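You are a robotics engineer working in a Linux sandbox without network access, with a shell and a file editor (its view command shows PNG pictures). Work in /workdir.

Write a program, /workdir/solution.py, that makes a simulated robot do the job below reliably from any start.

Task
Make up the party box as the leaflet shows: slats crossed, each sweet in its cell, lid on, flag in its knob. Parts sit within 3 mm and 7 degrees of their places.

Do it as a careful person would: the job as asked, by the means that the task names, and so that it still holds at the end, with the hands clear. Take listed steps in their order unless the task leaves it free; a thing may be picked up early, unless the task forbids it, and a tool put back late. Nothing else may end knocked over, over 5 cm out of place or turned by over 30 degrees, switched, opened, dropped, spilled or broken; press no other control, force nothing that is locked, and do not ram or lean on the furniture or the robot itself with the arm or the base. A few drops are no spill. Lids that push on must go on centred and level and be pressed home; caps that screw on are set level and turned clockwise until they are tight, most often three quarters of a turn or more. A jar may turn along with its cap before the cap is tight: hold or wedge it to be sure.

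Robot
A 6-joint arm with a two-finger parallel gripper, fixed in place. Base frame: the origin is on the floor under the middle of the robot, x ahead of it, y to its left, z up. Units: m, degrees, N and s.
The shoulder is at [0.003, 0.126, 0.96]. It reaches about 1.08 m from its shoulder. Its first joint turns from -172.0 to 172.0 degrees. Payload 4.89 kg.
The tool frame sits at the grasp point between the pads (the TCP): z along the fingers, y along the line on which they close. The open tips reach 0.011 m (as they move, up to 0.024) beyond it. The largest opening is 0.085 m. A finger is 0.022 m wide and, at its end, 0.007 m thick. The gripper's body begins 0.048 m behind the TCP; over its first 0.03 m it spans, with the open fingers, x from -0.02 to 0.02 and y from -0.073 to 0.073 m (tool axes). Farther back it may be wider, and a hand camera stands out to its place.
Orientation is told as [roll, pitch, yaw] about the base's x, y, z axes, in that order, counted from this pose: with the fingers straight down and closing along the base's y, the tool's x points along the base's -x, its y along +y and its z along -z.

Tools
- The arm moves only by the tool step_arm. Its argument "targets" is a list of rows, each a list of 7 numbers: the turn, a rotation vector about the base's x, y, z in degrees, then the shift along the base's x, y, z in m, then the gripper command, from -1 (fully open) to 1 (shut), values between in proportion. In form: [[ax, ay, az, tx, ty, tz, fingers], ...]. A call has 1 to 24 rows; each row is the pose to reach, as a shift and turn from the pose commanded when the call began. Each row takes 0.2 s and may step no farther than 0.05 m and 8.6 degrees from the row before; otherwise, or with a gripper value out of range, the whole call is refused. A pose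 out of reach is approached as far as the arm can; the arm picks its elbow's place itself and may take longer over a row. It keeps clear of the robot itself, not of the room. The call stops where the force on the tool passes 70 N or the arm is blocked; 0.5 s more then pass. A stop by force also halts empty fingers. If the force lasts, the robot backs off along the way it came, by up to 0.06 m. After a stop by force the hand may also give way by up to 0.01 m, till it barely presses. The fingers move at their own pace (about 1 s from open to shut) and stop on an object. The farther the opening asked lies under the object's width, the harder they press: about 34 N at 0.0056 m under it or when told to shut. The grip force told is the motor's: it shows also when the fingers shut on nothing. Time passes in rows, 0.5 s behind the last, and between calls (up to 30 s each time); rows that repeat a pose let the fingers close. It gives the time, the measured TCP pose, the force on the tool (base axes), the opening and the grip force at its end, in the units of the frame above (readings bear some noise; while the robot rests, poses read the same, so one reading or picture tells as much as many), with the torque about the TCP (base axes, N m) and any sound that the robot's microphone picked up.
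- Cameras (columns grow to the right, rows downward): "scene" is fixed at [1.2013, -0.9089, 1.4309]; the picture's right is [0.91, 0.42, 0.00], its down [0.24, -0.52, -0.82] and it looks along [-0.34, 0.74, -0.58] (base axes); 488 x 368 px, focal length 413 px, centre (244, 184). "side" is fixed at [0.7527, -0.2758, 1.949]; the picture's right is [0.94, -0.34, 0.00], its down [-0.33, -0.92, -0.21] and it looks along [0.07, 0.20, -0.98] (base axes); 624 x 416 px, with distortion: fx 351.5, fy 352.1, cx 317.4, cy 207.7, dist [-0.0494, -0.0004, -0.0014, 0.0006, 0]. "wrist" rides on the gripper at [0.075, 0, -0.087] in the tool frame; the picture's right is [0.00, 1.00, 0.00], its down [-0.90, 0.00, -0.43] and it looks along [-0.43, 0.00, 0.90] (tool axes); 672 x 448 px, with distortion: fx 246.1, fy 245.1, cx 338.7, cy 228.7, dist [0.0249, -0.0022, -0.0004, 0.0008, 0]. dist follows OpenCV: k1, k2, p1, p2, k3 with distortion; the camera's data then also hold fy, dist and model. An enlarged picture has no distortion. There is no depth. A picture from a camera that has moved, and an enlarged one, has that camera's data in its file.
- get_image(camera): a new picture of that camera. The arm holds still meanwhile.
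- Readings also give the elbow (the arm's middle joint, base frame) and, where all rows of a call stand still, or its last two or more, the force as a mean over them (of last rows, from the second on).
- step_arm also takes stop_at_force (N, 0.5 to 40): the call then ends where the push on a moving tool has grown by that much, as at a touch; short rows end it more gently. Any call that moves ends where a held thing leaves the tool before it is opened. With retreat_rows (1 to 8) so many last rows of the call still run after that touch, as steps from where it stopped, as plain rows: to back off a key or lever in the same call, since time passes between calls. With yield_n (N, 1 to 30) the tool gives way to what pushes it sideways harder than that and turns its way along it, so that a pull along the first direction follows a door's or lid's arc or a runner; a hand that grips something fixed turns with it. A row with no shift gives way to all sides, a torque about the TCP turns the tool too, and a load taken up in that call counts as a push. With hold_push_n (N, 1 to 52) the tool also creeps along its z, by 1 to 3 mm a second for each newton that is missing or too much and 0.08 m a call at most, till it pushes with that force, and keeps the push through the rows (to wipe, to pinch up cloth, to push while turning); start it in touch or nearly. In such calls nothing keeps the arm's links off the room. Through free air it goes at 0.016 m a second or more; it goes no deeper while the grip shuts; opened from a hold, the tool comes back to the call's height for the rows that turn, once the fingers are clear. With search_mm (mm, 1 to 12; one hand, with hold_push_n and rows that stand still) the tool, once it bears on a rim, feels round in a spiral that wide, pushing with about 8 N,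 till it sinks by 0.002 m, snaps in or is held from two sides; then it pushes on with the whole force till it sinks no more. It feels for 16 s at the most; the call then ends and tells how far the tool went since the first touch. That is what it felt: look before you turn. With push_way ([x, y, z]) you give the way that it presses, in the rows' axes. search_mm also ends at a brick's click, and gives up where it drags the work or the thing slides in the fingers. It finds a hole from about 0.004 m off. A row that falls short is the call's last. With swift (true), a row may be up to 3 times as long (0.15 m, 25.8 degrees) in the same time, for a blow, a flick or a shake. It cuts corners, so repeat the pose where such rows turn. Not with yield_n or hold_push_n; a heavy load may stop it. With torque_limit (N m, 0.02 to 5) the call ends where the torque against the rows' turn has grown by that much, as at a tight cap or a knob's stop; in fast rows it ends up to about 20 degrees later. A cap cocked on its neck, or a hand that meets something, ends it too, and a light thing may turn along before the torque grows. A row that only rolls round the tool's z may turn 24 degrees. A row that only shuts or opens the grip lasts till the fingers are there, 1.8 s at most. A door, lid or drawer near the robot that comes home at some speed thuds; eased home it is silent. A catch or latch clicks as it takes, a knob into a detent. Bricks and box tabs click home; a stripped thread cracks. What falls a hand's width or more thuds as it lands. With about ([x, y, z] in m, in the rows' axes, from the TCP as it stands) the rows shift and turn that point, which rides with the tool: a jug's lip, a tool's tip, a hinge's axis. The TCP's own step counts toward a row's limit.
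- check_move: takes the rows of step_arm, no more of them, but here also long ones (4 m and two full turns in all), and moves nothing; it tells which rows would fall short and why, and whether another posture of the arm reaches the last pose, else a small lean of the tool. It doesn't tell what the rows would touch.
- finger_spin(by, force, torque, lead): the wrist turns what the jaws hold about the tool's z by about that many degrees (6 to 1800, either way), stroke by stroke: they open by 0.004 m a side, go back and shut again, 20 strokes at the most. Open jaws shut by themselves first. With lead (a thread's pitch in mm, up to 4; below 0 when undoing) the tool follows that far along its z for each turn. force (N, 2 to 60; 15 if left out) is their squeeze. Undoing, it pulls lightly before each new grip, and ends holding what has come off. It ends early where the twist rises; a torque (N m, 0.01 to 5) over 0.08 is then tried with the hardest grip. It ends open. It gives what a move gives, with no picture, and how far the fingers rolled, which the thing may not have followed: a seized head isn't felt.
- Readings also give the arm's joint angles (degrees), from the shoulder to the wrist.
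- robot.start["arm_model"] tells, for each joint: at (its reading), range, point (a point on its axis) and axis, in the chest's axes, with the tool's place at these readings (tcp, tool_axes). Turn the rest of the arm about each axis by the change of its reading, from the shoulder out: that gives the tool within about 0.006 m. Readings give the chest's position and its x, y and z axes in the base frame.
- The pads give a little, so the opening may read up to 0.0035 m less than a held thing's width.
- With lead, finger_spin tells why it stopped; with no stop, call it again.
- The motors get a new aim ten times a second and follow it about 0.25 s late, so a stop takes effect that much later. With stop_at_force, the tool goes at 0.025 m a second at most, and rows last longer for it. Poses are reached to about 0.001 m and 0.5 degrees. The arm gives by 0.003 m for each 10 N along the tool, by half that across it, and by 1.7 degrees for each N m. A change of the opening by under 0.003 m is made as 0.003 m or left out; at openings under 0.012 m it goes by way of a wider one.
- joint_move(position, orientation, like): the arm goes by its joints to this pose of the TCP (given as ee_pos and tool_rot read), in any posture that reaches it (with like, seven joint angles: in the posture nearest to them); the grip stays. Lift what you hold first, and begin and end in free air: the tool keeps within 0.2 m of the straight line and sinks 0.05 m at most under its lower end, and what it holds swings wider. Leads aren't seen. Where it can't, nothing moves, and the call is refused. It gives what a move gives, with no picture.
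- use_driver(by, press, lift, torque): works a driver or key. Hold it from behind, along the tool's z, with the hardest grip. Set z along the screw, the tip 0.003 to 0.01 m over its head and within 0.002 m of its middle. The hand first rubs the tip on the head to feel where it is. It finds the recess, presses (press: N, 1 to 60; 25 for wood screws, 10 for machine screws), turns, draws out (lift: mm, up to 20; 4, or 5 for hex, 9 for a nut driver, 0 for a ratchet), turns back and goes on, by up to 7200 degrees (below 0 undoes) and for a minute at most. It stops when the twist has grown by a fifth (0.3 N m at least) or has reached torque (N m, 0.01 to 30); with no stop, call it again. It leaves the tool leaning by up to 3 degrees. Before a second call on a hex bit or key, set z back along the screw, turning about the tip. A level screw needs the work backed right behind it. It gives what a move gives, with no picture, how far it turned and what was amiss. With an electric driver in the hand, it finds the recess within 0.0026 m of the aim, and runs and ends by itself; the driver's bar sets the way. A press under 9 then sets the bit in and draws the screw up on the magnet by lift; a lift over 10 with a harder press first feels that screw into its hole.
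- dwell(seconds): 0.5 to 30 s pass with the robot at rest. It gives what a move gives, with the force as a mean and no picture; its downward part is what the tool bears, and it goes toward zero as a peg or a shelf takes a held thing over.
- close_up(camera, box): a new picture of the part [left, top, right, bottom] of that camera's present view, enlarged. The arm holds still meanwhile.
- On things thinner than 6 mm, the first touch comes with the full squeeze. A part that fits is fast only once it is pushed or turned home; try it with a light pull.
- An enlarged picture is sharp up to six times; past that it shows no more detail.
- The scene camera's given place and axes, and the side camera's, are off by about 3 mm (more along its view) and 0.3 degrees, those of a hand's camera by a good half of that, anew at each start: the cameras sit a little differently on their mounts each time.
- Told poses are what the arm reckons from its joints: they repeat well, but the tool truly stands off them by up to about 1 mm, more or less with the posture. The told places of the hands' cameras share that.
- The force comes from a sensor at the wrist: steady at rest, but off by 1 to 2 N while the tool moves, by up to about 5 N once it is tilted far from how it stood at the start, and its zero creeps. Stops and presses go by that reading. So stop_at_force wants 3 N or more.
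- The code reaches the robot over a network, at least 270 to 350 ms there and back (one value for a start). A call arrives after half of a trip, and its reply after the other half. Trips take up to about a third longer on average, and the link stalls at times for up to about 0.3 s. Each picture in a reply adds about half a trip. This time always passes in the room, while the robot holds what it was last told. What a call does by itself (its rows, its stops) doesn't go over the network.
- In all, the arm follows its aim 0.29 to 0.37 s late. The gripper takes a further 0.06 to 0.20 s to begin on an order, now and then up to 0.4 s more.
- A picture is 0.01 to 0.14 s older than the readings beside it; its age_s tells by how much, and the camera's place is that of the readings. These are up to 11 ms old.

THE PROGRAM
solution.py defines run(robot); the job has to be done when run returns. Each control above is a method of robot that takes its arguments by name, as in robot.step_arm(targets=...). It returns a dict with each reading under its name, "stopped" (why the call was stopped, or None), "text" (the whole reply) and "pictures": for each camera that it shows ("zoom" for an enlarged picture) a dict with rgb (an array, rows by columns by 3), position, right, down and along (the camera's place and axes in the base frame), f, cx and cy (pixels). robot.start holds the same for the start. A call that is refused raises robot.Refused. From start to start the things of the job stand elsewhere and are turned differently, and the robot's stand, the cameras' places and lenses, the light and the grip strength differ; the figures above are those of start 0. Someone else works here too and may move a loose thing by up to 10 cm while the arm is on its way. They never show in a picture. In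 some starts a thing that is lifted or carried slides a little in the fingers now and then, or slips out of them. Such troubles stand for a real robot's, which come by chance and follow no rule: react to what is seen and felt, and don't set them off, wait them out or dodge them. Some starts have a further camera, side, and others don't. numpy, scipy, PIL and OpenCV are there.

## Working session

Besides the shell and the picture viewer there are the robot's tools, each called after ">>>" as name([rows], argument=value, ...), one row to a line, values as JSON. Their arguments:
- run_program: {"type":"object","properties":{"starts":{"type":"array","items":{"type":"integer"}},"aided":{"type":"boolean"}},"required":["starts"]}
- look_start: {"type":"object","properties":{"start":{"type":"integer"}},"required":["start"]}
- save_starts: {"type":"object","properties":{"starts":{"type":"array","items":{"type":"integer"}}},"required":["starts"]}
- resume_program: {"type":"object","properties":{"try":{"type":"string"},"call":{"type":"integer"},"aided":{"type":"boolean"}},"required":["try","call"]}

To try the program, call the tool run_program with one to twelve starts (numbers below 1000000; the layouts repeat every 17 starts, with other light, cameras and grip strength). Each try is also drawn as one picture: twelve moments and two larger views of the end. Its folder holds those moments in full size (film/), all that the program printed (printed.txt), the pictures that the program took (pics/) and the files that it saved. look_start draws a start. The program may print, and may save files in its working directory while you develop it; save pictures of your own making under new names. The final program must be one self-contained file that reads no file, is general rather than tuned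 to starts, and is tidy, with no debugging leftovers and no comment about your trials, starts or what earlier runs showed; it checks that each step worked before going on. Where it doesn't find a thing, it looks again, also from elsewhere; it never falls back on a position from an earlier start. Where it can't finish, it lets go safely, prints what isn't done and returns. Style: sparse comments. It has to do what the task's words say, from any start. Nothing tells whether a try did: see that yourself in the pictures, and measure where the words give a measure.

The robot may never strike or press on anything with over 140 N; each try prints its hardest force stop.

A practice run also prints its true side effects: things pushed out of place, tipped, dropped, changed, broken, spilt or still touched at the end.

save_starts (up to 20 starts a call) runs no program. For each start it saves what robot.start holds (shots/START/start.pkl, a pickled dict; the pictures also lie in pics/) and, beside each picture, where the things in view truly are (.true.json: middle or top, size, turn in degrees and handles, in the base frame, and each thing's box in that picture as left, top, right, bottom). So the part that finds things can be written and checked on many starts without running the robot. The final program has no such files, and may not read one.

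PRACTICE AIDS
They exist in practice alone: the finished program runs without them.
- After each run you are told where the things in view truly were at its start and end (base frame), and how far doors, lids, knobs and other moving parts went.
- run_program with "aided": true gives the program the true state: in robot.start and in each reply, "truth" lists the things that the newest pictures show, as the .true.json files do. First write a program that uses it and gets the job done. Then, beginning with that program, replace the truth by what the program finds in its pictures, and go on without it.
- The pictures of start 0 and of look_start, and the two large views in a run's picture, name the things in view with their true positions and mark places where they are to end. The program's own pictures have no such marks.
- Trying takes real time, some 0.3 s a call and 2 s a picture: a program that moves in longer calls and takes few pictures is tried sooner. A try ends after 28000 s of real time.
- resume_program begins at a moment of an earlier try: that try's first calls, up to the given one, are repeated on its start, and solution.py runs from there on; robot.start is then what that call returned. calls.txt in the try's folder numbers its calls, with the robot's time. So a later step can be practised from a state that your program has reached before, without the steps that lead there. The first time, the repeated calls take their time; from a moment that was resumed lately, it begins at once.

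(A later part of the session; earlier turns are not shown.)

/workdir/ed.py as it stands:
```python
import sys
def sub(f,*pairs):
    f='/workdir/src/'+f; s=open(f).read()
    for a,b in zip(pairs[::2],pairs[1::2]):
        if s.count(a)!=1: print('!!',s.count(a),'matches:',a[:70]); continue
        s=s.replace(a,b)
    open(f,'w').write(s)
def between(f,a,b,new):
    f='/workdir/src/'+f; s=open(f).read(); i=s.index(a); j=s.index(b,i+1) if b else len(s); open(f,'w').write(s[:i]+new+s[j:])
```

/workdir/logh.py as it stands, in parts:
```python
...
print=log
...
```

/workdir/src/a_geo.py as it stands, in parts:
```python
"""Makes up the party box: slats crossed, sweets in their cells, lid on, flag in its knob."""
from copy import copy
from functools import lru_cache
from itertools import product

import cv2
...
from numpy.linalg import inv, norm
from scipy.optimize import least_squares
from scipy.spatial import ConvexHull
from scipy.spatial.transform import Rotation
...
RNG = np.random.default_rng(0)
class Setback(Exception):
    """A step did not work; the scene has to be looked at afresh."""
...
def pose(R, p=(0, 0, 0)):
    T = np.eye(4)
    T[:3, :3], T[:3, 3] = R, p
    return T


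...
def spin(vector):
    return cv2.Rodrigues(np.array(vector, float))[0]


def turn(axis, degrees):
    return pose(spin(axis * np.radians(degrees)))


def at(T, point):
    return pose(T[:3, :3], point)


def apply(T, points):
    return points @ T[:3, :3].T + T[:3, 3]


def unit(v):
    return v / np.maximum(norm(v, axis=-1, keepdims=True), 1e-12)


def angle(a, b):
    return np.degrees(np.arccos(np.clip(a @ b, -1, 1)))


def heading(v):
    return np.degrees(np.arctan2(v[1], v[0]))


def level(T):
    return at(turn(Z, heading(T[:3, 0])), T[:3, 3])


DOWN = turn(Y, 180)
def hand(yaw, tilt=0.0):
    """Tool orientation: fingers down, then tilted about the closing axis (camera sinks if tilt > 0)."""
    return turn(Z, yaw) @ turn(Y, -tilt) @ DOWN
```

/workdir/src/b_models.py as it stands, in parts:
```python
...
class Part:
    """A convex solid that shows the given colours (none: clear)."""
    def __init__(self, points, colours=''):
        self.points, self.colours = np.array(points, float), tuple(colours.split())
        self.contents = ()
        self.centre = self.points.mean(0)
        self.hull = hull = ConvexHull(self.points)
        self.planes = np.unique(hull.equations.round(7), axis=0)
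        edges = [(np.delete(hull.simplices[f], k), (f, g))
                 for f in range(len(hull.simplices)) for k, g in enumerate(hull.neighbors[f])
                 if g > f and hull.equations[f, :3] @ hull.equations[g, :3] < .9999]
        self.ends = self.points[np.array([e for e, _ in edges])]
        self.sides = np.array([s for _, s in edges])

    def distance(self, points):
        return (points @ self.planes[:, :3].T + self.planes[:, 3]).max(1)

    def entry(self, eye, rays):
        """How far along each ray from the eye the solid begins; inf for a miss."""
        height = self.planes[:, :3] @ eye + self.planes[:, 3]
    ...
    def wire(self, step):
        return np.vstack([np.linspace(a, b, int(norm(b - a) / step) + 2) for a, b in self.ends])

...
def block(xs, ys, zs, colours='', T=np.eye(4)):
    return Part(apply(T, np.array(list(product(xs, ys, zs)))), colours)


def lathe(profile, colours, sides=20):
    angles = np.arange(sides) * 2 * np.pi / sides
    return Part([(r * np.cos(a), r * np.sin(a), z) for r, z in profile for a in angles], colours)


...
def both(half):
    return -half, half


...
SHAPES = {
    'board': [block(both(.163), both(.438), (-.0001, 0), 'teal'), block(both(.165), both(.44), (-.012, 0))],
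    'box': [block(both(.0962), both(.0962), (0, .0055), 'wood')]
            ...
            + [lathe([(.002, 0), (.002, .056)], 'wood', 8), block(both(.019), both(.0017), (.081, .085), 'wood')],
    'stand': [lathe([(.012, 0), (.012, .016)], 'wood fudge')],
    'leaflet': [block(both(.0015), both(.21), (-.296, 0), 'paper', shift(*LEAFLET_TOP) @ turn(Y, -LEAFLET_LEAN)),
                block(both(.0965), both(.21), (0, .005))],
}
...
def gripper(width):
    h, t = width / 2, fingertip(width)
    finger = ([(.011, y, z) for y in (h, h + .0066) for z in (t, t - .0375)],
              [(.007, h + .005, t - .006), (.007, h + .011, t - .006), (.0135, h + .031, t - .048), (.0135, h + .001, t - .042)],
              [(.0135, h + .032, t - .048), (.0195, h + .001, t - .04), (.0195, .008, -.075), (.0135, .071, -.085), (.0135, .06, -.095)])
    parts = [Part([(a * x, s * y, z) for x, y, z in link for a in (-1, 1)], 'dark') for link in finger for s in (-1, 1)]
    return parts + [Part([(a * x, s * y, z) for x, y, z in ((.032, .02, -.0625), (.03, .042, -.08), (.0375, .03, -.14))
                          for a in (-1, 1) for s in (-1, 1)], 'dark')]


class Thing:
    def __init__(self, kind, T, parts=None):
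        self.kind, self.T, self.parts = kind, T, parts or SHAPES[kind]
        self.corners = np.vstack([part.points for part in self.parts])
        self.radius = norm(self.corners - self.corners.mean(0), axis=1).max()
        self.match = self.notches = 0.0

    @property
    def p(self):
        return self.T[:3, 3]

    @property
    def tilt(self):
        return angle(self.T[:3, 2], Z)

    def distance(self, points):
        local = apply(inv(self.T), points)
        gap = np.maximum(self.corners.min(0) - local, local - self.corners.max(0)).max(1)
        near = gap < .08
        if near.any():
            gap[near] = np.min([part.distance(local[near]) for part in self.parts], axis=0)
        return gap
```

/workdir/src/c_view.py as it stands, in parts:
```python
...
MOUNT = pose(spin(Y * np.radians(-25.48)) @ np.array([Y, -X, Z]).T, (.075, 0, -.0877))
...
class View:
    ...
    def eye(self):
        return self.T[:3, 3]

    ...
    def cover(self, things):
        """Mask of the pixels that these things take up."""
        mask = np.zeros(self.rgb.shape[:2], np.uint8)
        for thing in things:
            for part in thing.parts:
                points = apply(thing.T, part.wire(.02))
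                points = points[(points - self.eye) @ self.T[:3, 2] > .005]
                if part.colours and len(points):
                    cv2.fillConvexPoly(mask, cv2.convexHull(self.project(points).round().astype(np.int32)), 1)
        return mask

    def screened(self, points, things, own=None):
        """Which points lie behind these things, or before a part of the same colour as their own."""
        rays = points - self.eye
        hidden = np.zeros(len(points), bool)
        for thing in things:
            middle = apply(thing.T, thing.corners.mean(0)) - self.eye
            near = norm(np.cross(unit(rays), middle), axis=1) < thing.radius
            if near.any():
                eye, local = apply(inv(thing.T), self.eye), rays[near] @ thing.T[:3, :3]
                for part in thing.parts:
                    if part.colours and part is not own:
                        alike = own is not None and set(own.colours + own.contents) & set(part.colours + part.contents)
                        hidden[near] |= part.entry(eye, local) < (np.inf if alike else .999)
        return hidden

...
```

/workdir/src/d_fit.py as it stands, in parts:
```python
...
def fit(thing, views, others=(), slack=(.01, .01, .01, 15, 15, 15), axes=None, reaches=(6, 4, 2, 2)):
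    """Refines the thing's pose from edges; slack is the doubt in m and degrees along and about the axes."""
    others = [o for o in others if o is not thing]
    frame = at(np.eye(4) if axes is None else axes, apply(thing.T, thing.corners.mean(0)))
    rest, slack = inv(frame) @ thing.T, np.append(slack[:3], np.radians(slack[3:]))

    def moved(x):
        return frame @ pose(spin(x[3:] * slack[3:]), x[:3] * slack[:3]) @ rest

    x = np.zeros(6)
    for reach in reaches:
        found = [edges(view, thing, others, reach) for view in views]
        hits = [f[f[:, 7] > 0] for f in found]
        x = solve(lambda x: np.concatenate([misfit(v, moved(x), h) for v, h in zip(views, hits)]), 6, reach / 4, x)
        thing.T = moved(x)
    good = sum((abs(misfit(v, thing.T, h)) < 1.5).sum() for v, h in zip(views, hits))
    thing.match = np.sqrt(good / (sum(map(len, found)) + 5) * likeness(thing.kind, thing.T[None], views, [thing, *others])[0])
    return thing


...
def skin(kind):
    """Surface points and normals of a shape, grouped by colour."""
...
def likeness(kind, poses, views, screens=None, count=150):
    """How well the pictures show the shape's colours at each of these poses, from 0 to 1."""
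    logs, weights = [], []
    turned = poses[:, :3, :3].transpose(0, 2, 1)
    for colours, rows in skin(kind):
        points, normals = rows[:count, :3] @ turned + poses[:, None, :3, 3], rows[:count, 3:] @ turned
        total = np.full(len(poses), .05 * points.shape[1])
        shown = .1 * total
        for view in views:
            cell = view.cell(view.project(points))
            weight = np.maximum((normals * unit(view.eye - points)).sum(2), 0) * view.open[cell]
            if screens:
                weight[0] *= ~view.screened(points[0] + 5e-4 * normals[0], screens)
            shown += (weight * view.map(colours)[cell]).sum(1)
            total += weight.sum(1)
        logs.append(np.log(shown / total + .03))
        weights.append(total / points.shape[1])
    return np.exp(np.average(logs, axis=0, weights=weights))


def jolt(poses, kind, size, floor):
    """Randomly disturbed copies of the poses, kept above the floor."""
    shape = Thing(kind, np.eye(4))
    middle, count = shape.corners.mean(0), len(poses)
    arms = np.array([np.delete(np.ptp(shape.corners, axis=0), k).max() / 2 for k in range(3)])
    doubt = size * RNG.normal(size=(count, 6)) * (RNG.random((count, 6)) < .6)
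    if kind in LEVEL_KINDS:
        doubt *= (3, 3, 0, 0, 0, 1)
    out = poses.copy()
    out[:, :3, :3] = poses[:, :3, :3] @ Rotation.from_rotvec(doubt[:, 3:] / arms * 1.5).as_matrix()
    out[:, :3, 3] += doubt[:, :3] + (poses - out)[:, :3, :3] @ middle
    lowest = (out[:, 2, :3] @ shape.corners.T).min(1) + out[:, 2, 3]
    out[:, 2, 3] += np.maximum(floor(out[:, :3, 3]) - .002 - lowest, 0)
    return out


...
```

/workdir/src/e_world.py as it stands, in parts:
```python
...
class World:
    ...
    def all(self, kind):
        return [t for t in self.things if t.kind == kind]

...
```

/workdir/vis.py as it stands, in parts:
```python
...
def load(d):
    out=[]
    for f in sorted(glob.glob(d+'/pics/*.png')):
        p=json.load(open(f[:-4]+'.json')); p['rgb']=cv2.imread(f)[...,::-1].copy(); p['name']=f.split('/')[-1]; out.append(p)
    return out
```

```bash
cd /workdir; for d in runs/013_start{0,1,20}; do echo $d; grep -E -A6 "^(choc|cocon|straw|fudge)" $d/log.txt | cut -c1-170 | head -48; done; cat runs/014_start3/log.txt | cut -c1-200 | head -70; cat e5.py | head -60
```

```text
runs/013_start0
choc [ 0.668 -0.059  0.769] 100.6
   NEW pre sweets leaflet [0.51, -0.13, 0.873] 90.0 0 tool [ 0.1572 -0.0719 -0.0032]
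 grip [ 0.6679 -0.0596  0.7813] [ 0.   0.  -0.2] F [ 0.1 -0.1  0.5] w 0.0288 0.0 t 108.8
  LOST lift [ 0.6686 -0.0588  0.8296]
   NEW lost chocolate sweet [0.697, -0.123, 0.769] 80.0 0 tool [-0.0286 -0.0641  0.0606]
   NEW lost sweets board [0.785, -0.13, 0.754] 90.0 0 tool [-0.1166 -0.0708  0.0756]
choc [ 0.668 -0.059  0.769] 110.4
 grip [ 0.6974 -0.123   0.7808] [0.  0.  0.2] F [-0.8 -0.4  0.1] w 0.036 33.1 t 119.4
   NEW over divider slat [0.805, -0.146, 0.77] -86.0 0 tool [0.0263 0.0819 0.0592]
   NEW over divider slat [0.86, -0.142, 0.77] -86.0 0 tool [-0.0156  0.0461  0.0592]
   NEW over divider slat [0.834, -0.173, 0.784] -176.0 172 tool [0.0246 0.0424 0.0451]
   NEW over divider slat [0.831, -0.116, 0.784] -176.0 172 tool [-0.0133  0.085   0.0453]
   NEW over chocolate sweet [0.881, -0.186, 0.818] 125.0 0 tool [0.0003 0.0001 0.0111]
--
choc [0.833 0.082 0.769] 129.4
 grip [0.8327 0.0818 0.7807] [ 0.   0.1 -0.2] F [-1.  -0.2  0.8] w 0.0356 30.7 t 139.2
   NEW over chocolate sweet [0.769, -0.074, 0.818] -92.0 0 tool [-0.0002  0.0005  0.012 ]
STOPPED stopped in row 2: the force on the tool changed by as much as was asked; the commanded pose now lies on the row's line, as far along as the tool got
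 down 0 (-1, 1) tip 0.7892 [ 0.7697 -0.0735  0.813 ] [ 0.   0.  -0.2] F [-0.1 -0.5  1. ] w 0.0356 31.1 t 145.9
 open [ 0.7697 -0.0735  0.813 ] [ 0.   0.  -0.2] F [-0.3 -0.4  0.6] w 0.0383 0.0 t 147.4
   NEW after chocolate sweet [0.782, -0.085, 0.776] -145.0 70 tool [-0.0133 -0.0107  0.0944]
--
cocon [0.905 0.088 0.769] 149.1
 grip [0.9054 0.0885 0.782 ] [0.  0.1 0.3] F [-0.7 -0.2  0.2] w 0.0364 32.1 t 160.7
   NEW over divider slat [0.796, -0.167, 0.77] -80.0 0 tool [-0.0273 -0.0371  0.0601]
   NEW over divider slat [0.851, -0.157, 0.77] -80.0 0 tool [-0.0823 -0.0269  0.06  ]
   NEW over divider slat [0.828, -0.19, 0.784] -170.0 172 tool [-0.0594 -0.06    0.046 ]
   NEW over divider slat [0.818, -0.135, 0.784] -169.0 171 tool [-0.0492 -0.005   0.0461]
   NEW over chocolate sweet [0.879, -0.201, 0.775] 137.0 0 tool [-0.1104 -0.0708  0.0548]
--
cocon [0.682 0.006 0.769] 170.8
 grip [0.6817 0.0065 0.7811] [-0.1  0.1  0.3] F [-0.1  0.1  0.5] w 0.036 33.3 t 179.8
   NEW over coconut sweet [0.881, -0.13, 0.818] -124.0 0 tool [-0.0009  0.0001  0.0117]
   NEW over sweets box [0.823, -0.163, 0.768] 100.0 0 tool [0.0639 0.0173 0.0613]
STOPPED stopped in row 3: the force on the tool changed by as much as was asked; the commanded pose now lies on the row's line, as far along as the tool got
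 down 45 (1, 0) tip 0.7871 [ 0.8813 -0.1297  0.8109] [ 0.1 -0.4 44.6] F [ 0.5 -1.1  1.7] w 0.036 32.9 t 186.9
 open [ 0.8813 -0.1298  0.8108] [ 0.1 -0.4 44.6] F [ 0.4 -1.   0.5] w 0.0396 0.0 t 188.3
--
straw [0.767 0.08  0.769] 189.9
 grip [0.7675 0.0801 0.7814] [-0.1  0.   0.2] F [ 0.2 -0.4  0.8] w 0.0324 12.7 t 199.6
   NEW over strawberry sweet [0.825, -0.13, 0.818] -91.0 0 tool [0.0005 0.0005 0.0124]
STOPPED stopped in row 3: the force on the tool changed by as much as was asked; the commanded pose now lies on the row's line, as far along as the tool got
 down 0 (0, 0) tip 0.7870 [ 0.8253 -0.1292  0.8112] [0.  0.  0.3] F [0.4 0.  1. ] w 0.0324 12.8 t 206.6
 open [ 0.8253 -0.1291  0.8112] [ 0.   0.  -0.2] F [0.2 0.2 0.1] w 0.036 0.2 t 208.6
   NEW after strawberry sweet [0.82, -0.107, 0.774] 132.0 107 tool [0.0048 0.0237 0.0961]
fudge [0.754 0.017 0.768] 210.2
 grip [0.7551 0.017  0.781 ] [0.3 0.1 0.2] F [ 0.2 -0.7  0.7] w 0.0347 27.3 t 219.4
   NEW over peanut fudge [0.823, -0.186, 0.818] 58.0 4 tool [0.0015 0.0001 0.0118]
runs/013_start1
choc [0.747 0.308 0.757] 98.5
 grip [0.7471 0.3073 0.7688] [-0.1  0.1  0. ] F [-0.1  0.1  0.7] w 0.0369 21.5 t 109.0
   NEW over chocolate sweet [0.881, -0.237, 0.818] 157.0 0 tool [ 0.0005 -0.0002  0.0116]
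 down 45 (1, -1) tip 0.7636 [ 0.8813 -0.2363  0.7873] [-0.2 -0.1 44.8] F [0.1 0.2 0.6] w 0.0369 21.5 t 118.0
 open [ 0.8817 -0.2362  0.789 ] [ 0.3  0.  44.6] F [0.8 0.2 3.7] w 0.0387 0.0 t 120.0
   NEW after divider slat [0.796, -0.18, 0.845] -90.0 2 tool [0.02   0.0996 0.0223]
   NEW after divider slat [0.853, -0.18, 0.847] -90.0 4 tool [-0.0204  0.0594  0.0205]
--
choc [ 0.682 -0.086  0.769] 122.0
   NEW pre divider slat [0.661, 0.013, 0.847] -135.0 2 tool [0.0209 0.0985 0.0226]
   NEW pre divider slat [0.702, -0.027, 0.849] -135.0 5 tool [-0.02    0.0584  0.0207]
   NEW pre divider slat [0.662, -0.028, 0.849] 135.0 175 tool [0.02   0.0575 0.0207]
   NEW pre divider slat [0.702, 0.013, 0.847] 136.0 178 tool [-0.0201  0.0984  0.0226]
   NEW pre chocolate sweet [0.682, -0.088, 0.856] 112.0 1 tool [ 0.0001 -0.0026  0.0139]
   NEW pre sweets box [0.682, -0.007, 0.846] 45.0 2 tool [-0.      0.0785  0.0236]
--
choc [ 0.815 -0.327  0.769] 139.2
   NEW pre sweets board [0.785, -0.18, 0.754] 90.0 0 tool [0.0301 0.147  0.1164]
 grip [ 0.8155 -0.3276  0.7808] [-0.2  0.  -0.2] F [-0.6  0.   0.6] w 0.036 21.6 t 148.5
   NEW over chocolate sweet [0.88, -0.124, 0.818] -79.0 0 tool [ 0.0008 -0.0001  0.0116]
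 down 45 (1, 1) tip 0.7643 [ 0.8814 -0.1244  0.7881] [ 0.2 -0.4 45. ] F [ 0.3 -0.9  1.9] w 0.036 22.2 t 156.0
 open [ 0.8812 -0.1241  0.7876] [ 0.1  0.1 45. ] F [-0.1 -0.1  0.3] w 0.0387 0.0 t 157.8
   NEW after divider slat [0.744, -0.02, 0.804] -134.0 1 tool [0.0225 0.1702 0.0664]
--
cocon [0.766 0.028 0.769] 159.8
 grip [0.7684 0.0314 0.7906] [ 0.5 -1.1 -0.1] F [-0.1  2.3 39.5] w 0.0822 0.1 t 173.9
STOPPED stopped in row 7: the held thing left the tool; the commanded pose is now the measured one
  LOST carry [ 0.8677 -0.156   0.8253]
   NEW lost divider slat [0.845, -0.184, 0.786] -119.0 9 tool [ 0.0354 -0.007   0.0393]
   NEW lost divider slat [0.895, -0.212, 0.785] -119.0 8 tool [ 0.0153 -0.0607  0.0399]
   NEW lost divider slat [0.856, -0.223, 0.782] 151.0 172 tool [ 0.0522 -0.0439  0.043 ]
--
cocon [0.766 0.028 0.769] 178.1
   NEW pre divider slat [0.844, -0.182, 0.782] -118.0 7 tool [-0.0782 -0.2107  0.0877]
   NEW pre divider slat [0.895, -0.21, 0.782] -118.0 7 tool [-0.1291 -0.2388  0.0876]
   NEW pre divider slat [0.856, -0.221, 0.778] 151.0 173 tool [-0.0901 -0.2498  0.0916]
   NEW pre divider slat [0.883, -0.172, 0.786] 152.0 172 tool [-0.1172 -0.2008  0.0836]
   NEW pre chocolate sweet [0.891, -0.276, 0.779] 115.0 7 tool [-0.125  -0.3048  0.0906]
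   NEW pre peanut fudge [0.859, -0.051, 0.77] 121.0 71 tool [-0.0934 -0.0798  0.0996]
--
straw [ 0.661 -0.02   0.769] 197.4
   NEW pre sweets leaflet [0.488, -0.182, 0.873] 95.0 0 tool [ 0.174  -0.1608 -0.0056]
 grip [ 0.661  -0.0203  0.7814] [ 0.2  0.2 -0.1] F [0.  0.4 1.4] w 0.0341 13.3 t 206.8
   NEW over strawberry sweet [0.825, -0.18, 0.817] -3.0 1 tool [ 0.0003 -0.0003  0.0124]
STOPPED stopped in row 2: the force on the tool changed by as much as was asked; the commanded pose now lies on the row's line, as far along as the tool got
 down 0 (0, 0) tip 0.7889 [ 0.8248 -0.1802  0.8129] [ 0.2 -0.2  0.4] F [ 0.1 -0.1  1.2] w 0.0341 13.2 t 213.6
 open [ 0.8248 -0.1802  0.8129] [ 0.2 -0.2  0.4] F [-0.1  0.3  0.9] w 0.0369 0.1 t 215.6
--
runs/013_start20
choc [ 0.76  -0.262  0.769] 93.5
   NEW pre sweets board [0.785, -0.13, 0.754] 90.0 0 tool [-0.0254  0.1317  0.1159]
 grip [ 0.76   -0.2623  0.7803] [-0.1 -0.1  0. ] F [-0.5 -0.3  0.7] w 0.0364 14.3 t 103.8
   NEW over chocolate sweet [0.769, -0.187, 0.819] -99.0 1 tool [-0.0001 -0.0011  0.0111]
STOPPED stopped in row 5: the force on the tool changed by as much as was asked; the commanded pose now lies on the row's line, as far along as the tool got
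 down 0 (-1, -1) tip 0.7770 [ 0.7691 -0.1862  0.8008] [ 0.2  0.2 -0.1] F [-0.4  0.   0.6] w 0.0364 14.8 t 110.1
 open [ 0.7691 -0.1863  0.801 ] [ 0.2  0.2 -0.1] F [-0.3 -0.6  0.7] w 0.0393 0.0 t 111.4
--
choc [0.749 0.349 0.757] 113.2
 grip [0.7488 0.3493 0.7688] [-0.1  0.1 -0.1] F [-0.7  0.2  2.6] w 0.0364 14.5 t 125.4
   NEW over chocolate sweet [0.881, -0.186, 0.819] -144.0 2 tool [ 0.0013 -0.0006  0.011 ]
 down 45 (1, -1) tip 0.7638 [ 0.8812 -0.1861  0.7876] [ 0.  -0.3 44.9] F [ 0.1 -0.2  0.2] w 0.0364 14.7 t 136.1
 open [ 0.8811 -0.186   0.7881] [ 0.1 -0.3 45.1] F [0.  0.1 0.5] w 0.0393 0.1 t 138.1
   NEW after divider slat [0.785, -0.127, 0.773] -87.0 90 tool [0.0266 0.1095 0.0964]
   NEW after divider slat [0.819, -0.137, 0.773] -97.0 88 tool [0.0098 0.0783 0.0965]
--
choc [0.68  0.025 0.769] 140.0
 grip [0.6802 0.0253 0.7819] [ 0.  -0.1  0.1] F [-0.7 -0.5 -0.1] w 0.0369 14.2 t 149.3
   NEW over chocolate sweet [0.768, -0.075, 0.817] 90.0 0 tool [ 0.0007 -0.0011  0.0128]
   NEW over little flag [0.71, -0.294, 0.794] 90.0 6 tool [ 0.0591 -0.22    0.0357]
STOPPED stopped in row 2: the force on the tool changed by as much as was asked; the commanded pose now lies on the row's line, as far along as the tool got
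 down 0 (-1, 1) tip 0.7909 [ 0.7692 -0.0748  0.8146] [ 0.  -0.1  0.1] F [-0.2 -0.1 -0.8] w 0.0369 14.5 t 157.0
 open [ 0.7693 -0.0749  0.8149] [ 0.  -0.1  0.1] F [-0.2 -0.1 -0.6] w 0.0403 0.1 t 158.5
--
choc [0.891 0.018 0.769] 160.1
 grip [0.8913 0.0177 0.7807] [-0.1  0.1 -0.4] F [0.1 0.  0. ] w 0.0369 14.1 t 168.8
   NEW over chocolate sweet [0.881, -0.075, 0.818] -2.0 0 tool [ 0.0006 -0.0002  0.0119]
STOPPED stopped in row 4: the force on the tool changed by as much as was asked; the commanded pose now lies on the row's line, as far along as the tool got
 down 45 (1, 1) tip 0.7827 [ 0.8811 -0.0741  0.8064] [ 0.1  0.  45.4] F [-0.1  0.1  0.9] w 0.0369 13.9 t 175.8
 open [ 0.8811 -0.0741  0.8064] [ 0.1 -0.1 45.4] F [ 0.2 -0.1  0.1] w 0.0403 0.1 t 177.2
   NEW after chocolate sweet [0.879, -0.072, 0.775] -2.0 0 tool [-0.0001  0.0024  0.0951]
cocon [0.75  0.025 0.769] 178.9
 grip [0.7502 0.0243 0.7805] [ 0.1 -0.1 -0.3] F [ 0.1 -0.4  0.4] w 0.0369 14.0 t 188.2
   NEW over coconut sweet [0.881, -0.131, 0.818] 135.0 0 tool [ 0.0012 -0.0008  0.0116]
STOPPED stopped in row 2: the force on the tool changed by as much as was asked; the commanded pose now lies on the row's line, as far along as the tool got
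 down 45 (1, 0) tip 0.7908 [ 0.8809 -0.1299  0.8145] [ 0.2 -0.2 45. ] F [-0.1  0.1  0.4] w 0.0369 14.5 t 194.9
 open [ 0.8809 -0.1299  0.8146] [ 0.2 -0.2 45. ] F [-0.3  0.1  0.2] w 0.0403 0.1 t 196.2
   NEW after divider slat [0.824, -0.14, 0.782] 167.0 92 tool [0.0474 0.0328 0.0883]
--
straw [0.75  0.095 0.769] 197.8
 grip [0.75   0.0949 0.7816] [-0.1  0.  -0.1] F [-0.5 -0.1  0.2] w 0.0343 11.7 t 207.0
   NEW over strawberry sweet [0.825, -0.131, 0.817] 90.0 0 tool [ 0.0003 -0.0004  0.0132]
STOPPED stopped in row 2: the force on the tool changed by as much as was asked; the commanded pose now lies on the row's line, as far along as the tool got
 down 0 (0, 0) tip 0.7889 [ 0.8243 -0.1297  0.8129] [-0.1  0.  -0.1] F [-0.4 -0.2  0.2] w 0.0343 11.2 t 213.6
 open [ 0.8253 -0.1293  0.8134] [-0.1  0.  -0.1] F [-0.3 -0.4  0.3] w 0.0372 0.8 t 214.9
   NEW after strawberry sweet [0.824, -0.131, 0.8] 90.0 4 tool [ 0.0012 -0.0002  0.0698]
fudge [0.82  0.025 0.768] 216.5
 grip [0.8196 0.0255 0.7812] [0.2 0.2 0.4] F [ 0.  -0.2  0.6] w 0.0359 14.7 t 225.0
in [ 0.465  -0.1302  1.0053] [-29.    0.   89.6] F [0.2 0.3 0. ] w 0.0408 0.0 t 9.6
grip [ 0.465  -0.1301  1.0049] [-28.9   0.1  89.6] F [-0.3  0.3  0.1] w 0.0029 32.0 t 11.6
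[0.0, 0.13, 0.06]
lift [ 0.4647 -0.1295  1.0138] [-28.6  -0.3  90.1] F [ 0.1  0.  -2.9] w 0.0029 31.3 t 13.2
[0.0, 0.17, 0.0]
   NEW lift sweets leaflet [0.514, -0.129, 0.884] 90.0 2 tool [0.0003 0.0188 0.1376]
moved [ 0.4638 -0.5103  1.0131] [-28.7  -0.1  90.2] F [ 0.   0.2 -2.7] w 0.0029 31.4 t 18.8
[-0.02, 0.2, 0.01]
   NEW moved sweets leaflet [0.513, -0.51, 0.883] 90.0 2 tool [0.0001 0.0193 0.1377]
down [ 0.464  -0.5105  1.0052] [-28.8   0.1  90.2] F [ 0.1  0.1 -1.9] w 0.0029 32.0 t 20.7
   NEW aside sweets leaflet [0.51, -0.51, 0.873] 90.0 0 tool [-0.0007  0.0233  0.2174]
   NEW flat divider slat [0.698, -0.149, 0.753] -90.0 90 tool [-0.0006 -0.0085  0.1172]
   NEW flat sweets board [0.785, -0.13, 0.754] 90.0 0 tool [-0.0192 -0.0956  0.1164]
{'name': 'divider slat', 'centre': [0.698, -0.149, 0.753], 'size': [0.167, 0.003, 0.024], 'yaw': -90.0, 'tilt': 90, 'foot_top_z': [0.752, 0.755]}
edge [ 0.6987 -0.1492  0.7771] [-0.1 -0.1 89.8] F [-0.1  0.7  0.6] w 0.04 0.1 t 47.4
edge [ 0.6981 -0.1498  0.7771] [-0.1 -0.1 89.8] F [-0.1  0.4  0.5] w 0.024 17.4 t 49.9
up [ 0.6979 -0.1481  0.8198] [-0.1 -0.1 89.8] F [0.  0.7 0. ] w 0.024 17.2 t 51.9
   NEW edgeheld divider slat [0.698, -0.148, 0.796] -90.0 90 tool [-0.0001 -0.0001  0.0238]
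lean [-0.0002 -0.0005 -0.0006] [ 0.598  -0.1305  0.7719] [-50.    0.1  89.8] F [0.3 0.  0.5] w 0.024 17.2 t 57.9
open [ 0.598  -0.1306  0.7721] [-49.7  -0.2  89.8] F [0.4 0.1 0.3] w 0.0276 0.0 t 59.3
   NEW lean divider slat [0.616, -0.13, 0.75] -90.0 40 tool [0.0007 0.0045 0.1   ]
push [ 0.6022 -0.131   0.7609] [-0.1  0.1  0.1] F [-0.5  0.7  0.2] w 0.0595 0.0 t 72.6
   NEW steep divider slat [0.618, -0.13, 0.752] -90.0 19 tool [0.     0.0019 0.0975]
regrasp [ 0.6186 -0.13    0.7792] [ 0.1  0.  89.9] F [-1.   0.3  0.8] w 0.0029 30.7 t 84.4
   NEW held divider slat [0.62, -0.13, 0.822] -90.0 1 tool [-0.0002  0.0002  0.0273]
held [ 0.6202 -0.1302  0.8493] [ 0.1  0.  89.8] F [-0.2  0.4 -0.1] w 0.0029 31.0 t 87.0
def near(A,key,c):
    t=min(things(A.truth,key),key=lambda q:np.linalg.norm(q['centre']-np.array(c))); print('   truth',t['name'],t['centre'],t['yaw'],t['tilt']); return t
def run(robot):
    A=Arm(robot); T=robot.start['truth']
    sl=sorted(t['centre'] for t in things(T,'slat')); B=np.array([sl[0][0]+0.065,sl[0][1]-0.295,0.7575])
    A.go(([A.p[0],A.p[1],1.1],None),([B[0],B[1],1.0],ori(0)),([B[0]-.02,B[1],.85],None)); A.pic([180,190,498,402],tag='fb')
    for c,d,yaw in zip(sl,([-.028,0],[.028,0],[0,-.028],[0,.028]),(90,90,0,0)):
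        zt=.764+tip(.003)
        A.go(([A.p[0],A.p[1],.88],None),([c[0],c[1],.88],ori(0)),grip=.02); A.zoom(c,.2,'rack')
        A.go(([c[0],c[1],.81],None)); A.go(([c[0],c[1],zt],None),step=.008); A.grip(0); A.say('slat')
        A.go(([c[0],c[1],.81],None),step=.01); A.say(' up')
        P=B+[*d,0]; z0=zt+.0055
        A.go(([c[0],c[1],.86],None),([P[0],P[1],.86],ori(yaw)),([P[0],P[1],z0+.03],None)); A.go(([P[0],P[1],z0+.03],ori(yaw))); A.say(' over')
        A.zoom(A.p+A.R@[.06,0,.02],.08,'slat'); A.pic(tag='slatw'); near(A,'slat',A.p)
        A.go(([P[0],P[1],z0-.003],None),step=.003,stop_at_force=8); A.say(f' in {A.p[2]-z0:.4f}')
        A.grip(.015); A.go(([P[0],P[1],.88],None)); A.zoom(B,.22,'after'); near(A,'slat',P); near(A,'sweets box',P)
    t=things(T,'lid')[0]; c=np.array(t['centre']); y=(t['yaw']+45)%90-45; zt=.803+tip(.02)
    A.go(([c[0],c[1],.9],ori(y)),grip=.045); A.zoom(c,.27,'lid'); A.go(([c[0],c[1],zt],None),step=.01); A.grip(0); A.say('lid')
    A.go(([c[0],c[1],.92],None),step=.02); A.say(' up'); A.pic(tag='lidheld'); near(A,'lid',A.p)
    A.go(([B[0],B[1],.92],ori(0)),([B[0],B[1],zt+.04],None)); A.go(([B[0],B[1],zt+.04],ori(0))); A.pic(tag='lidover'); near(A,'lid',A.p)
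    A.go(([B[0],B[1],zt],None),step=.003,stop_at_force=4); A.say(f' on {A.p[2]-zt:.4f}')
    A.go(([B[0],B[1],zt],None),step=.002,stop_at_force=25); A.say(f' on {A.p[2]-zt:.4f}'); print(A.r['text'][:300])
    A.grip(.045); A.go(([B[0],B[1],.93],None)); A.zoom(B,.27,'lidon'); L=near(A,'lid',B)
    t=things(T,'flag')[0]; c=np.array(t['centre']); print(t); zt=.818+tip(.003)
    A.go(([c[0],c[1],.93],ori(90)),grip=.03); A.zoom(c+[0,0,.03],.08,'flag'); A.go(([c[0],c[1],zt],None),step=.01); A.grip(0); A.say('flag')
    A.go(([c[0],c[1],.95],None),step=.01); A.pic(tag='flagheld'); A.zoom(A.p-[0,0,.05],.1,'flagheld'); near(A,'flag',A.p)
    top=L['foot_top_z'][1]; z0=zt+top-.752
    A.go(([B[0],B[1],.95],None),([B[0],B[1],z0+.005],None)); A.go(([B[0],B[1],z0+.005],None)); A.zoom([B[0],B[1],top],.05,'flagover'); near(A,'flag',A.p)
    A.go(([B[0],B[1],z0-.025],None),step=.002,stop_at_force=4); A.say(f' in {A.p[2]-z0:.4f}'); A.grip(.03); A.go((A.p+[0,0,.06],None)); A.pic(tag='end'); print(near(A,'flag',A.p)); A.save()
```

```bash
cd /workdir; df -h . | tail -1; du -sh runs; ls runs/016_start2 runs/016_start2/pics | head -50; head -12 runs/016_start2/calls.txt | cut -c1-200; python - <<'E'
import json
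for n in range(17):
    p=json.load(open(f'/workdir/shots/{n}/pics/000_wrist.json'))
    import cv2
    print(n,cv2.imread(f'/workdir/shots/{n}/pics/000_wrist.png').shape[:2],{k:p[k] for k in ('f','cx','cy')},end=' | ')
E
cat mont.py
```

```text
/dev/vda        252G  2.3G   79G   3% /
824M	runs
runs/016_start2:
calls.txt
film
film.png
log.txt
pics
printed.txt
shots.pkl
solution.py

runs/016_start2/pics:
000_scene.json
000_scene.png
000_side.json
000_side.png
000_wrist.json
000_wrist.png
003_wrist.json
003_wrist.png
006_wrist.json
006_wrist.png
009_wrist.json
009_wrist.png
011_wrist.json
011_wrist.png
015_wrist.json
015_wrist.png
016_wrist.json
016_wrist.png
019_zoom.json
019_zoom.png
020_wrist.json
020_wrist.png
021_zoom.json
021_zoom.png
023_zoom.json
023_zoom.png
1 1.2 s step_arm
2 4.7 s step_arm
3 5.1 s get_image
4 8.0 s step_arm
5 8.5 s get_image
6 11.1 s step_arm
7 11.5 s get_image
8 15.3 s step_arm
9 15.8 s get_image
10 21.8 s step_arm
11 23.0 s step_arm
12 23.4 s get_image
0 (448, 672) {'f': 246.1, 'cx': 338.7, 'cy': 228.7} | 1 (448, 672) {'f': 246.1, 'cx': 338.7, 'cy': 228.7} | 2 (448, 672) {'f': 246.1, 'cx': 338.7, 'cy': 228.7} | 3 (448, 672) {'f': 246.1, 'cx': 338.7, 'cy': 228.7} | 4 (448, 672) {'f': 246.1, 'cx': 338.7, 'cy': 228.7} | 5 (448, 672) {'f': 246.1, 'cx': 338.7, 'cy': 228.7} | 6 (448, 672) {'f': 246.1, 'cx': 338.7, 'cy': 228.7} | 7 (448, 672) {'f': 246.1, 'cx': 338.7, 'cy': 228.7} | 8 (448, 672) {'f': 246.1, 'cx': 338.7, 'cy': 228.7} | 9 (448, 672) {'f': 246.1, 'cx': 338.7, 'cy': 228.7} | 10 (448, 672) {'f': 246.1, 'cx': 338.7, 'cy': 228.7} | 11 (448, 672) {'f': 246.1, 'cx': 338.7, 'cy': 228.7} | 12 (448, 672) {'f': 246.1, 'cx': 338.7, 'cy': 228.7} | 13 (448, 672) {'f': 246.1, 'cx': 338.7, 'cy': 228.7} | 14 (448, 672) {'f': 246.1, 'cx': 338.7, 'cy':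 228.7} | 15 (448, 672) {'f': 246.1, 'cx': 338.7, 'cy': 228.7} | 16 (448, 672) {'f': 246.1, 'cx': 338.7, 'cy': 228.7} | import sys, cv2, numpy as np
def mont(files, out, cols=3, w=640):
    ims=[cv2.imread(f) if isinstance(f,str) else f for f in files]
    h=max(int(i.shape[0]*w/i.shape[1]) for i in ims)
    tiles=[]
    for f,i in zip(files,ims):
        r=cv2.resize(i,(w,int(i.shape[0]*w/i.shape[1])),interpolation=cv2.INTER_CUBIC if w>i.shape[1] else cv2.INTER_AREA)
        t=np.zeros((h,w,3),np.uint8); t[:r.shape[0]]=r
        if isinstance(f,str): cv2.putText(t,f.split('/')[-1],(4,14),0,0.5,(0,0,255),1)
        tiles.append(t)
    while len(tiles)%cols: tiles.append(np.zeros_like(tiles[0]))
    cv2.imwrite(out,np.vstack([np.hstack(tiles[i:i+cols]) for i in range(0,len(tiles),cols)]))
if __name__=="__main__":
    mont(sys.argv[4:],sys.argv[1],int(sys.argv[2]),int(sys.argv[3]))
```

```bash
cd /workdir; cat > p1.py <<'E'
from ed import *
sub('a_geo.py',"from scipy.optimize import least_squares\n","",
"from copy import copy\n","from collections import namedtuple\nfrom copy import copy\n",
"from itertools import product\n","from itertools import islice, product\n",
"def level(T):","def wrap(degrees, period=360):\n    return (degrees + period / 2) % period - period / 2\n\n\ndef level(T):",
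"    return points @ T[:3, :3].T + T[:3, 3]\n",
'''    return points @ T[:3, :3].T + T[:3, 3]


def spread(poses, points):
    """The points at each of the poses."""
    return points @ poses[:, :3, :3].transpose(0, 2, 1) + poses[:, None, :3, 3]
''')
sub('b_models.py',
'''        self.sides = np.array([s for _, s in edges])
''','''        self.sides = np.array([s for _, s in edges])
        self.beads = np.unique(self.wire(.004).round(5), axis=0)
''',
'''        return (points @ self.planes[:, :3].T + self.planes[:, 3]).max(1)
''','''        heights = points @ self.planes[:, :3].T + self.planes[:, 3]
        if len(self.planes) == 6:
            return norm(np.maximum(heights, 0), axis=1) + np.minimum(heights.max(1), 0)
        return heights.max(1)
''',
"block(both(.163), both(.438), (-.0001, 0), 'teal')","block((-.16, .1627), both(.437), (-.0001, 0), 'teal')",
"    'stand': [lathe([(.012, 0), (.012, .016)], 'wood fudge')],\n",
"    'stand': [lathe([(.012, 0), (.012, .016)], 'wood fudge')],\n    'rack': [block((x - .006, x + .006), both(.009), (-.012, -.0045), 'wood') for x in both(.065)],\n",
'''    return parts + [Part([(a * x, s * y, z) for x, y, z in ((.032, .02, -.0625), (.03, .042, -.08), (.0375, .03, -.14))
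                          for a in (-1, 1) for s in (-1, 1)], 'dark')]
''','''    body = Part([(a * x, s * y, z) for x, y, z in ((.032, .02, -.0625), (.03, .042, -.08), (.0375, .03, -.14))
                 for a in (-1, 1) for s in (-1, 1)], 'dark')
    camera = Part(lathe([(.016, -.03), (.033, -.012), (.033, .012), (.016, .03)], '', 8).points + (.078, 0, -.098))
    return parts + [body, camera]
''',
'''        self.radius = norm(self.corners - self.corners.mean(0), axis=1).max()
        self.match = self.notches = 0.0
''','''        self.low, self.high = self.corners.min(0), self.corners.max(0)
        self.middle = (self.low + self.high) / 2
        self.radius = norm(self.corners - self.middle, axis=1).max()
        self.match = self.notches = 0.0
        self.inspected = False
''',
'''    def distance(self, points):
        local = apply(inv(self.T), points)
        gap = np.maximum(self.corners.min(0) - local, local - self.corners.max(0)).max(1)
        near = gap < .08
''','''    @property
    def beads(self):
        return np.vstack([part.beads for part in self.parts])

    def distance(self, points, within=.02):
        """Distance of the points from the surface; beyond `within` only a lower bound."""
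        local = apply(inv(self.T), points)
        gap = np.maximum(self.low - local, local - self.high).max(-1)
        near = gap < within
''')
sub('c_view.py',"middle = apply(thing.T, thing.corners.mean(0)) - self.eye","middle = apply(thing.T, thing.middle) - self.eye",
"                points = apply(thing.T, part.wire(.02))\n","                points = apply(thing.T, part.beads)\n")
sub('d_fit.py',"frame = at(np.eye(4) if axes is None else axes, apply(thing.T, thing.corners.mean(0)))","frame = at(np.eye(4) if axes is None else axes, apply(thing.T, thing.middle))",
'''    turned = poses[:, :3, :3].transpose(0, 2, 1)
    for colours, rows in skin(kind):
        points, normals = rows[:count, :3] @ turned + poses[:, None, :3, 3], rows[:count, 3:] @ turned
''','''    for colours, rows in skin(kind):
        points, normals = spread(poses, rows[:count, :3]), rows[:count, 3:] @ poses[:, :3, :3].transpose(0, 2, 1)
''',
'''    middle, count = shape.corners.mean(0), len(poses)
    arms = np.array([np.delete(np.ptp(shape.corners, axis=0), k).max() / 2 for k in range(3)])
    doubt = size * RNG.normal(size=(count, 6)) * (RNG.random((count, 6)) < .6)
''','''    count = len(poses)
    arms = np.array([np.delete(shape.high - shape.low, k).max() / 2 for k in range(3)])
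    doubt = size * RNG.normal(size=(count, 6)) * (RNG.random((count, 6)) < RNG.uniform(.2, .8, (count, 1)))
''',
"    out[:, :3, 3] += doubt[:, :3] + (poses - out)[:, :3, :3] @ middle\n",
"    out[:, :3, 3] += np.einsum('nij,nj->ni', poses[:, :3, :3], doubt[:, :3]) + (poses - out)[:, :3, :3] @ shape.middle\n")
E
python p1.py
cat > src/f_arm.py <<'E'
# ---------------------------------------------------------------- the arm

BASE = np.array([.06, 0, .96])
UPPER_ARM, FOREARM, WIDEST = .425, .392, .085


def split(T):
    """A tool pose as position, lean and yaw, the yaw counted the way the wrist can turn."""
    lean = unit(np.cross(-Z, T[:3, 2])) * angle(-Z, T[:3, 2])
    midway = heading(T[:3, 3] - BASE) - 11
    yaw = heading(-spin(-np.radians(lean)) @ T[:3, 0])
    return np.r_[T[:3, 3], lean[:2], midway + wrap(yaw - midway)]


def glide(poses, step, swing):
    """Tool poses along the way through these, at most step metres and swing degrees apart."""
    marks, way = [split(T) for T in poses], []
    for a, b in zip(marks, marks[1:]):
        count = int(max(norm((b - a)[:3]) / step, norm((b - a)[3:]) / swing)) + 1
        way += [pose(spin(np.radians([*x[3:5], 0])), x[:3]) @ hand(x[5]) for x in np.linspace(a, b, count + 1)[1:]]
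    return np.array(way)


def links(tools):
    """Whether the arm reaches each tool pose with ease, and centres and radii of spheres that cover it there."""
    z = tools[:, :3, 2]
    wrist = tools[:, :3, 3] - .242 * z - BASE
    swing = np.arctan2(wrist[:, 1], wrist[:, 0]) - np.arcsin(.134 / np.maximum(norm(wrist[:, :2], axis=1), .2))
    out = np.c_[np.cos(swing), np.sin(swing), 0 * swing]
    side = np.cross(Z, out)
    stub = unit(np.cross(z, side))
    fore = wrist - .1 * stub - .134 * side
    bend = np.arccos(np.clip(((fore ** 2).sum(1) - UPPER_ARM ** 2 - FOREARM ** 2) / (2 * UPPER_ARM * FOREARM), -1, 1))
    pitch = np.arctan2((fore * out).sum(1), fore[:, 2]) - np.arctan2(np.sin(bend), UPPER_ARM / FOREARM + np.cos(bend))
    elbow = UPPER_ARM * (out * np.sin(pitch)[:, None] + Z * np.cos(pitch)[:, None])
    tubes = [(.138 * side, elbow + .138 * side, .05, 12), (elbow + .027 * side, elbow + .147 * side, .058, 4),
             (elbow + .007 * side, fore + .007 * side, .04, 18), (fore - .01 * side, fore + .13 * side, .04, 7),
             (wrist - .11 * stub, wrist + .01 * stub, .04, 6), (wrist - .02 * z, wrist + .1 * z, .042, 6)]
    centres = np.concatenate([np.linspace(a, b, count, axis=1) for a, b, _, count in tubes], 1)
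    radii = np.concatenate([[radius] * count for _, _, radius, count in tubes])
    reached = (abs(np.degrees(bend) - 80) < 65) & ((stub * tools[:, :3, 0]).sum(1) < .96) & (abs((z * side).sum(1)) < .9)
    return reached, centres + BASE, radii


class Arm:
    def __init__(self, robot):
        self.robot, self.mount = robot, MOUNT
        self.load = self.grip = None
        self.read(robot.start)
        self.aim, self.opening = self.T, min(self.width, WIDEST)

    def read(self, reply):
        self.T = pose(Rotation.from_euler('xyz', reply['tool_rot'], degrees=True).as_matrix(), reply['ee_pos']) @ DOWN
        self.width = max(reply['grip_width'], 0)
        self.holding = self.width > .0012 and reply['grip_force'] > 2

    def send(self, poses, **options):
        fingers = float(np.clip(1 - 2 * self.opening / WIDEST, -1, 1))
        rows = [[*Rotation.from_matrix(T[:3, :3] @ self.aim[:3, :3].T).as_rotvec(degrees=True).tolist(),
                 *(T - self.aim)[:3, 3].tolist(), fingers] for T in poses]
        reply = self.robot.step_arm(targets=rows, **options)
        self.read(reply)
        wanted, reached = split(poses[-1]), split(self.T)
        if reply['stopped'] or norm((reached - wanted)[:3]) > .0007 or norm((reached - wanted)[3:]) > .7:
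            self.aim = self.T
        else:
            # Commanded poses add up exactly, while each reading carries its own rounding.
            x = .7 * wanted + .3 * reached
            self.aim = pose(spin(np.radians([*x[3:5], 0])), x[:3]) @ hand(x[5])
        if self.load and not self.holding:
            self.load = None
            raise Setback('it slipped out of the fingers')
        return not reply['stopped']

    def move(self, *goals, step=.045, touch=None):
        """Goes through the goals; false if stopped short, as by a push of `touch` newtons."""
        poses = glide([self.aim, *goals], step, 7.5)
        options = {'stop_at_force': touch} if touch else {}
        return all(self.send(poses[k:k + 24], **options) for k in range(0, len(poses), 24))

    def fingers(self, opening):
        self.opening = opening
        self.send([self.aim])

    def view(self, box=None):
        reply = self.robot.close_up(camera='wrist', box=box) if box else self.robot.get_image(camera='wrist')
        fingers = Thing('gripper', self.T, gripper(round(self.width, 3)))
        return View(reply['pictures']['zoom' if box else 'wrist'], self.T @ self.mount, [fingers])


E
sed -n 1,30p src/e_world.py | head -5
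```

```text
# ---------------------------------------------------------------- what lies where

CELLS = {'chocolate': [(1, 1), (1, -1), (-1, 1), (-1, -1)], 'coconut': [(1, 0), (-1, 0)],
         'strawberry': [(0, 0)], 'fudge': [(0, 1), (0, -1)]}
FLOOR = .0055
```

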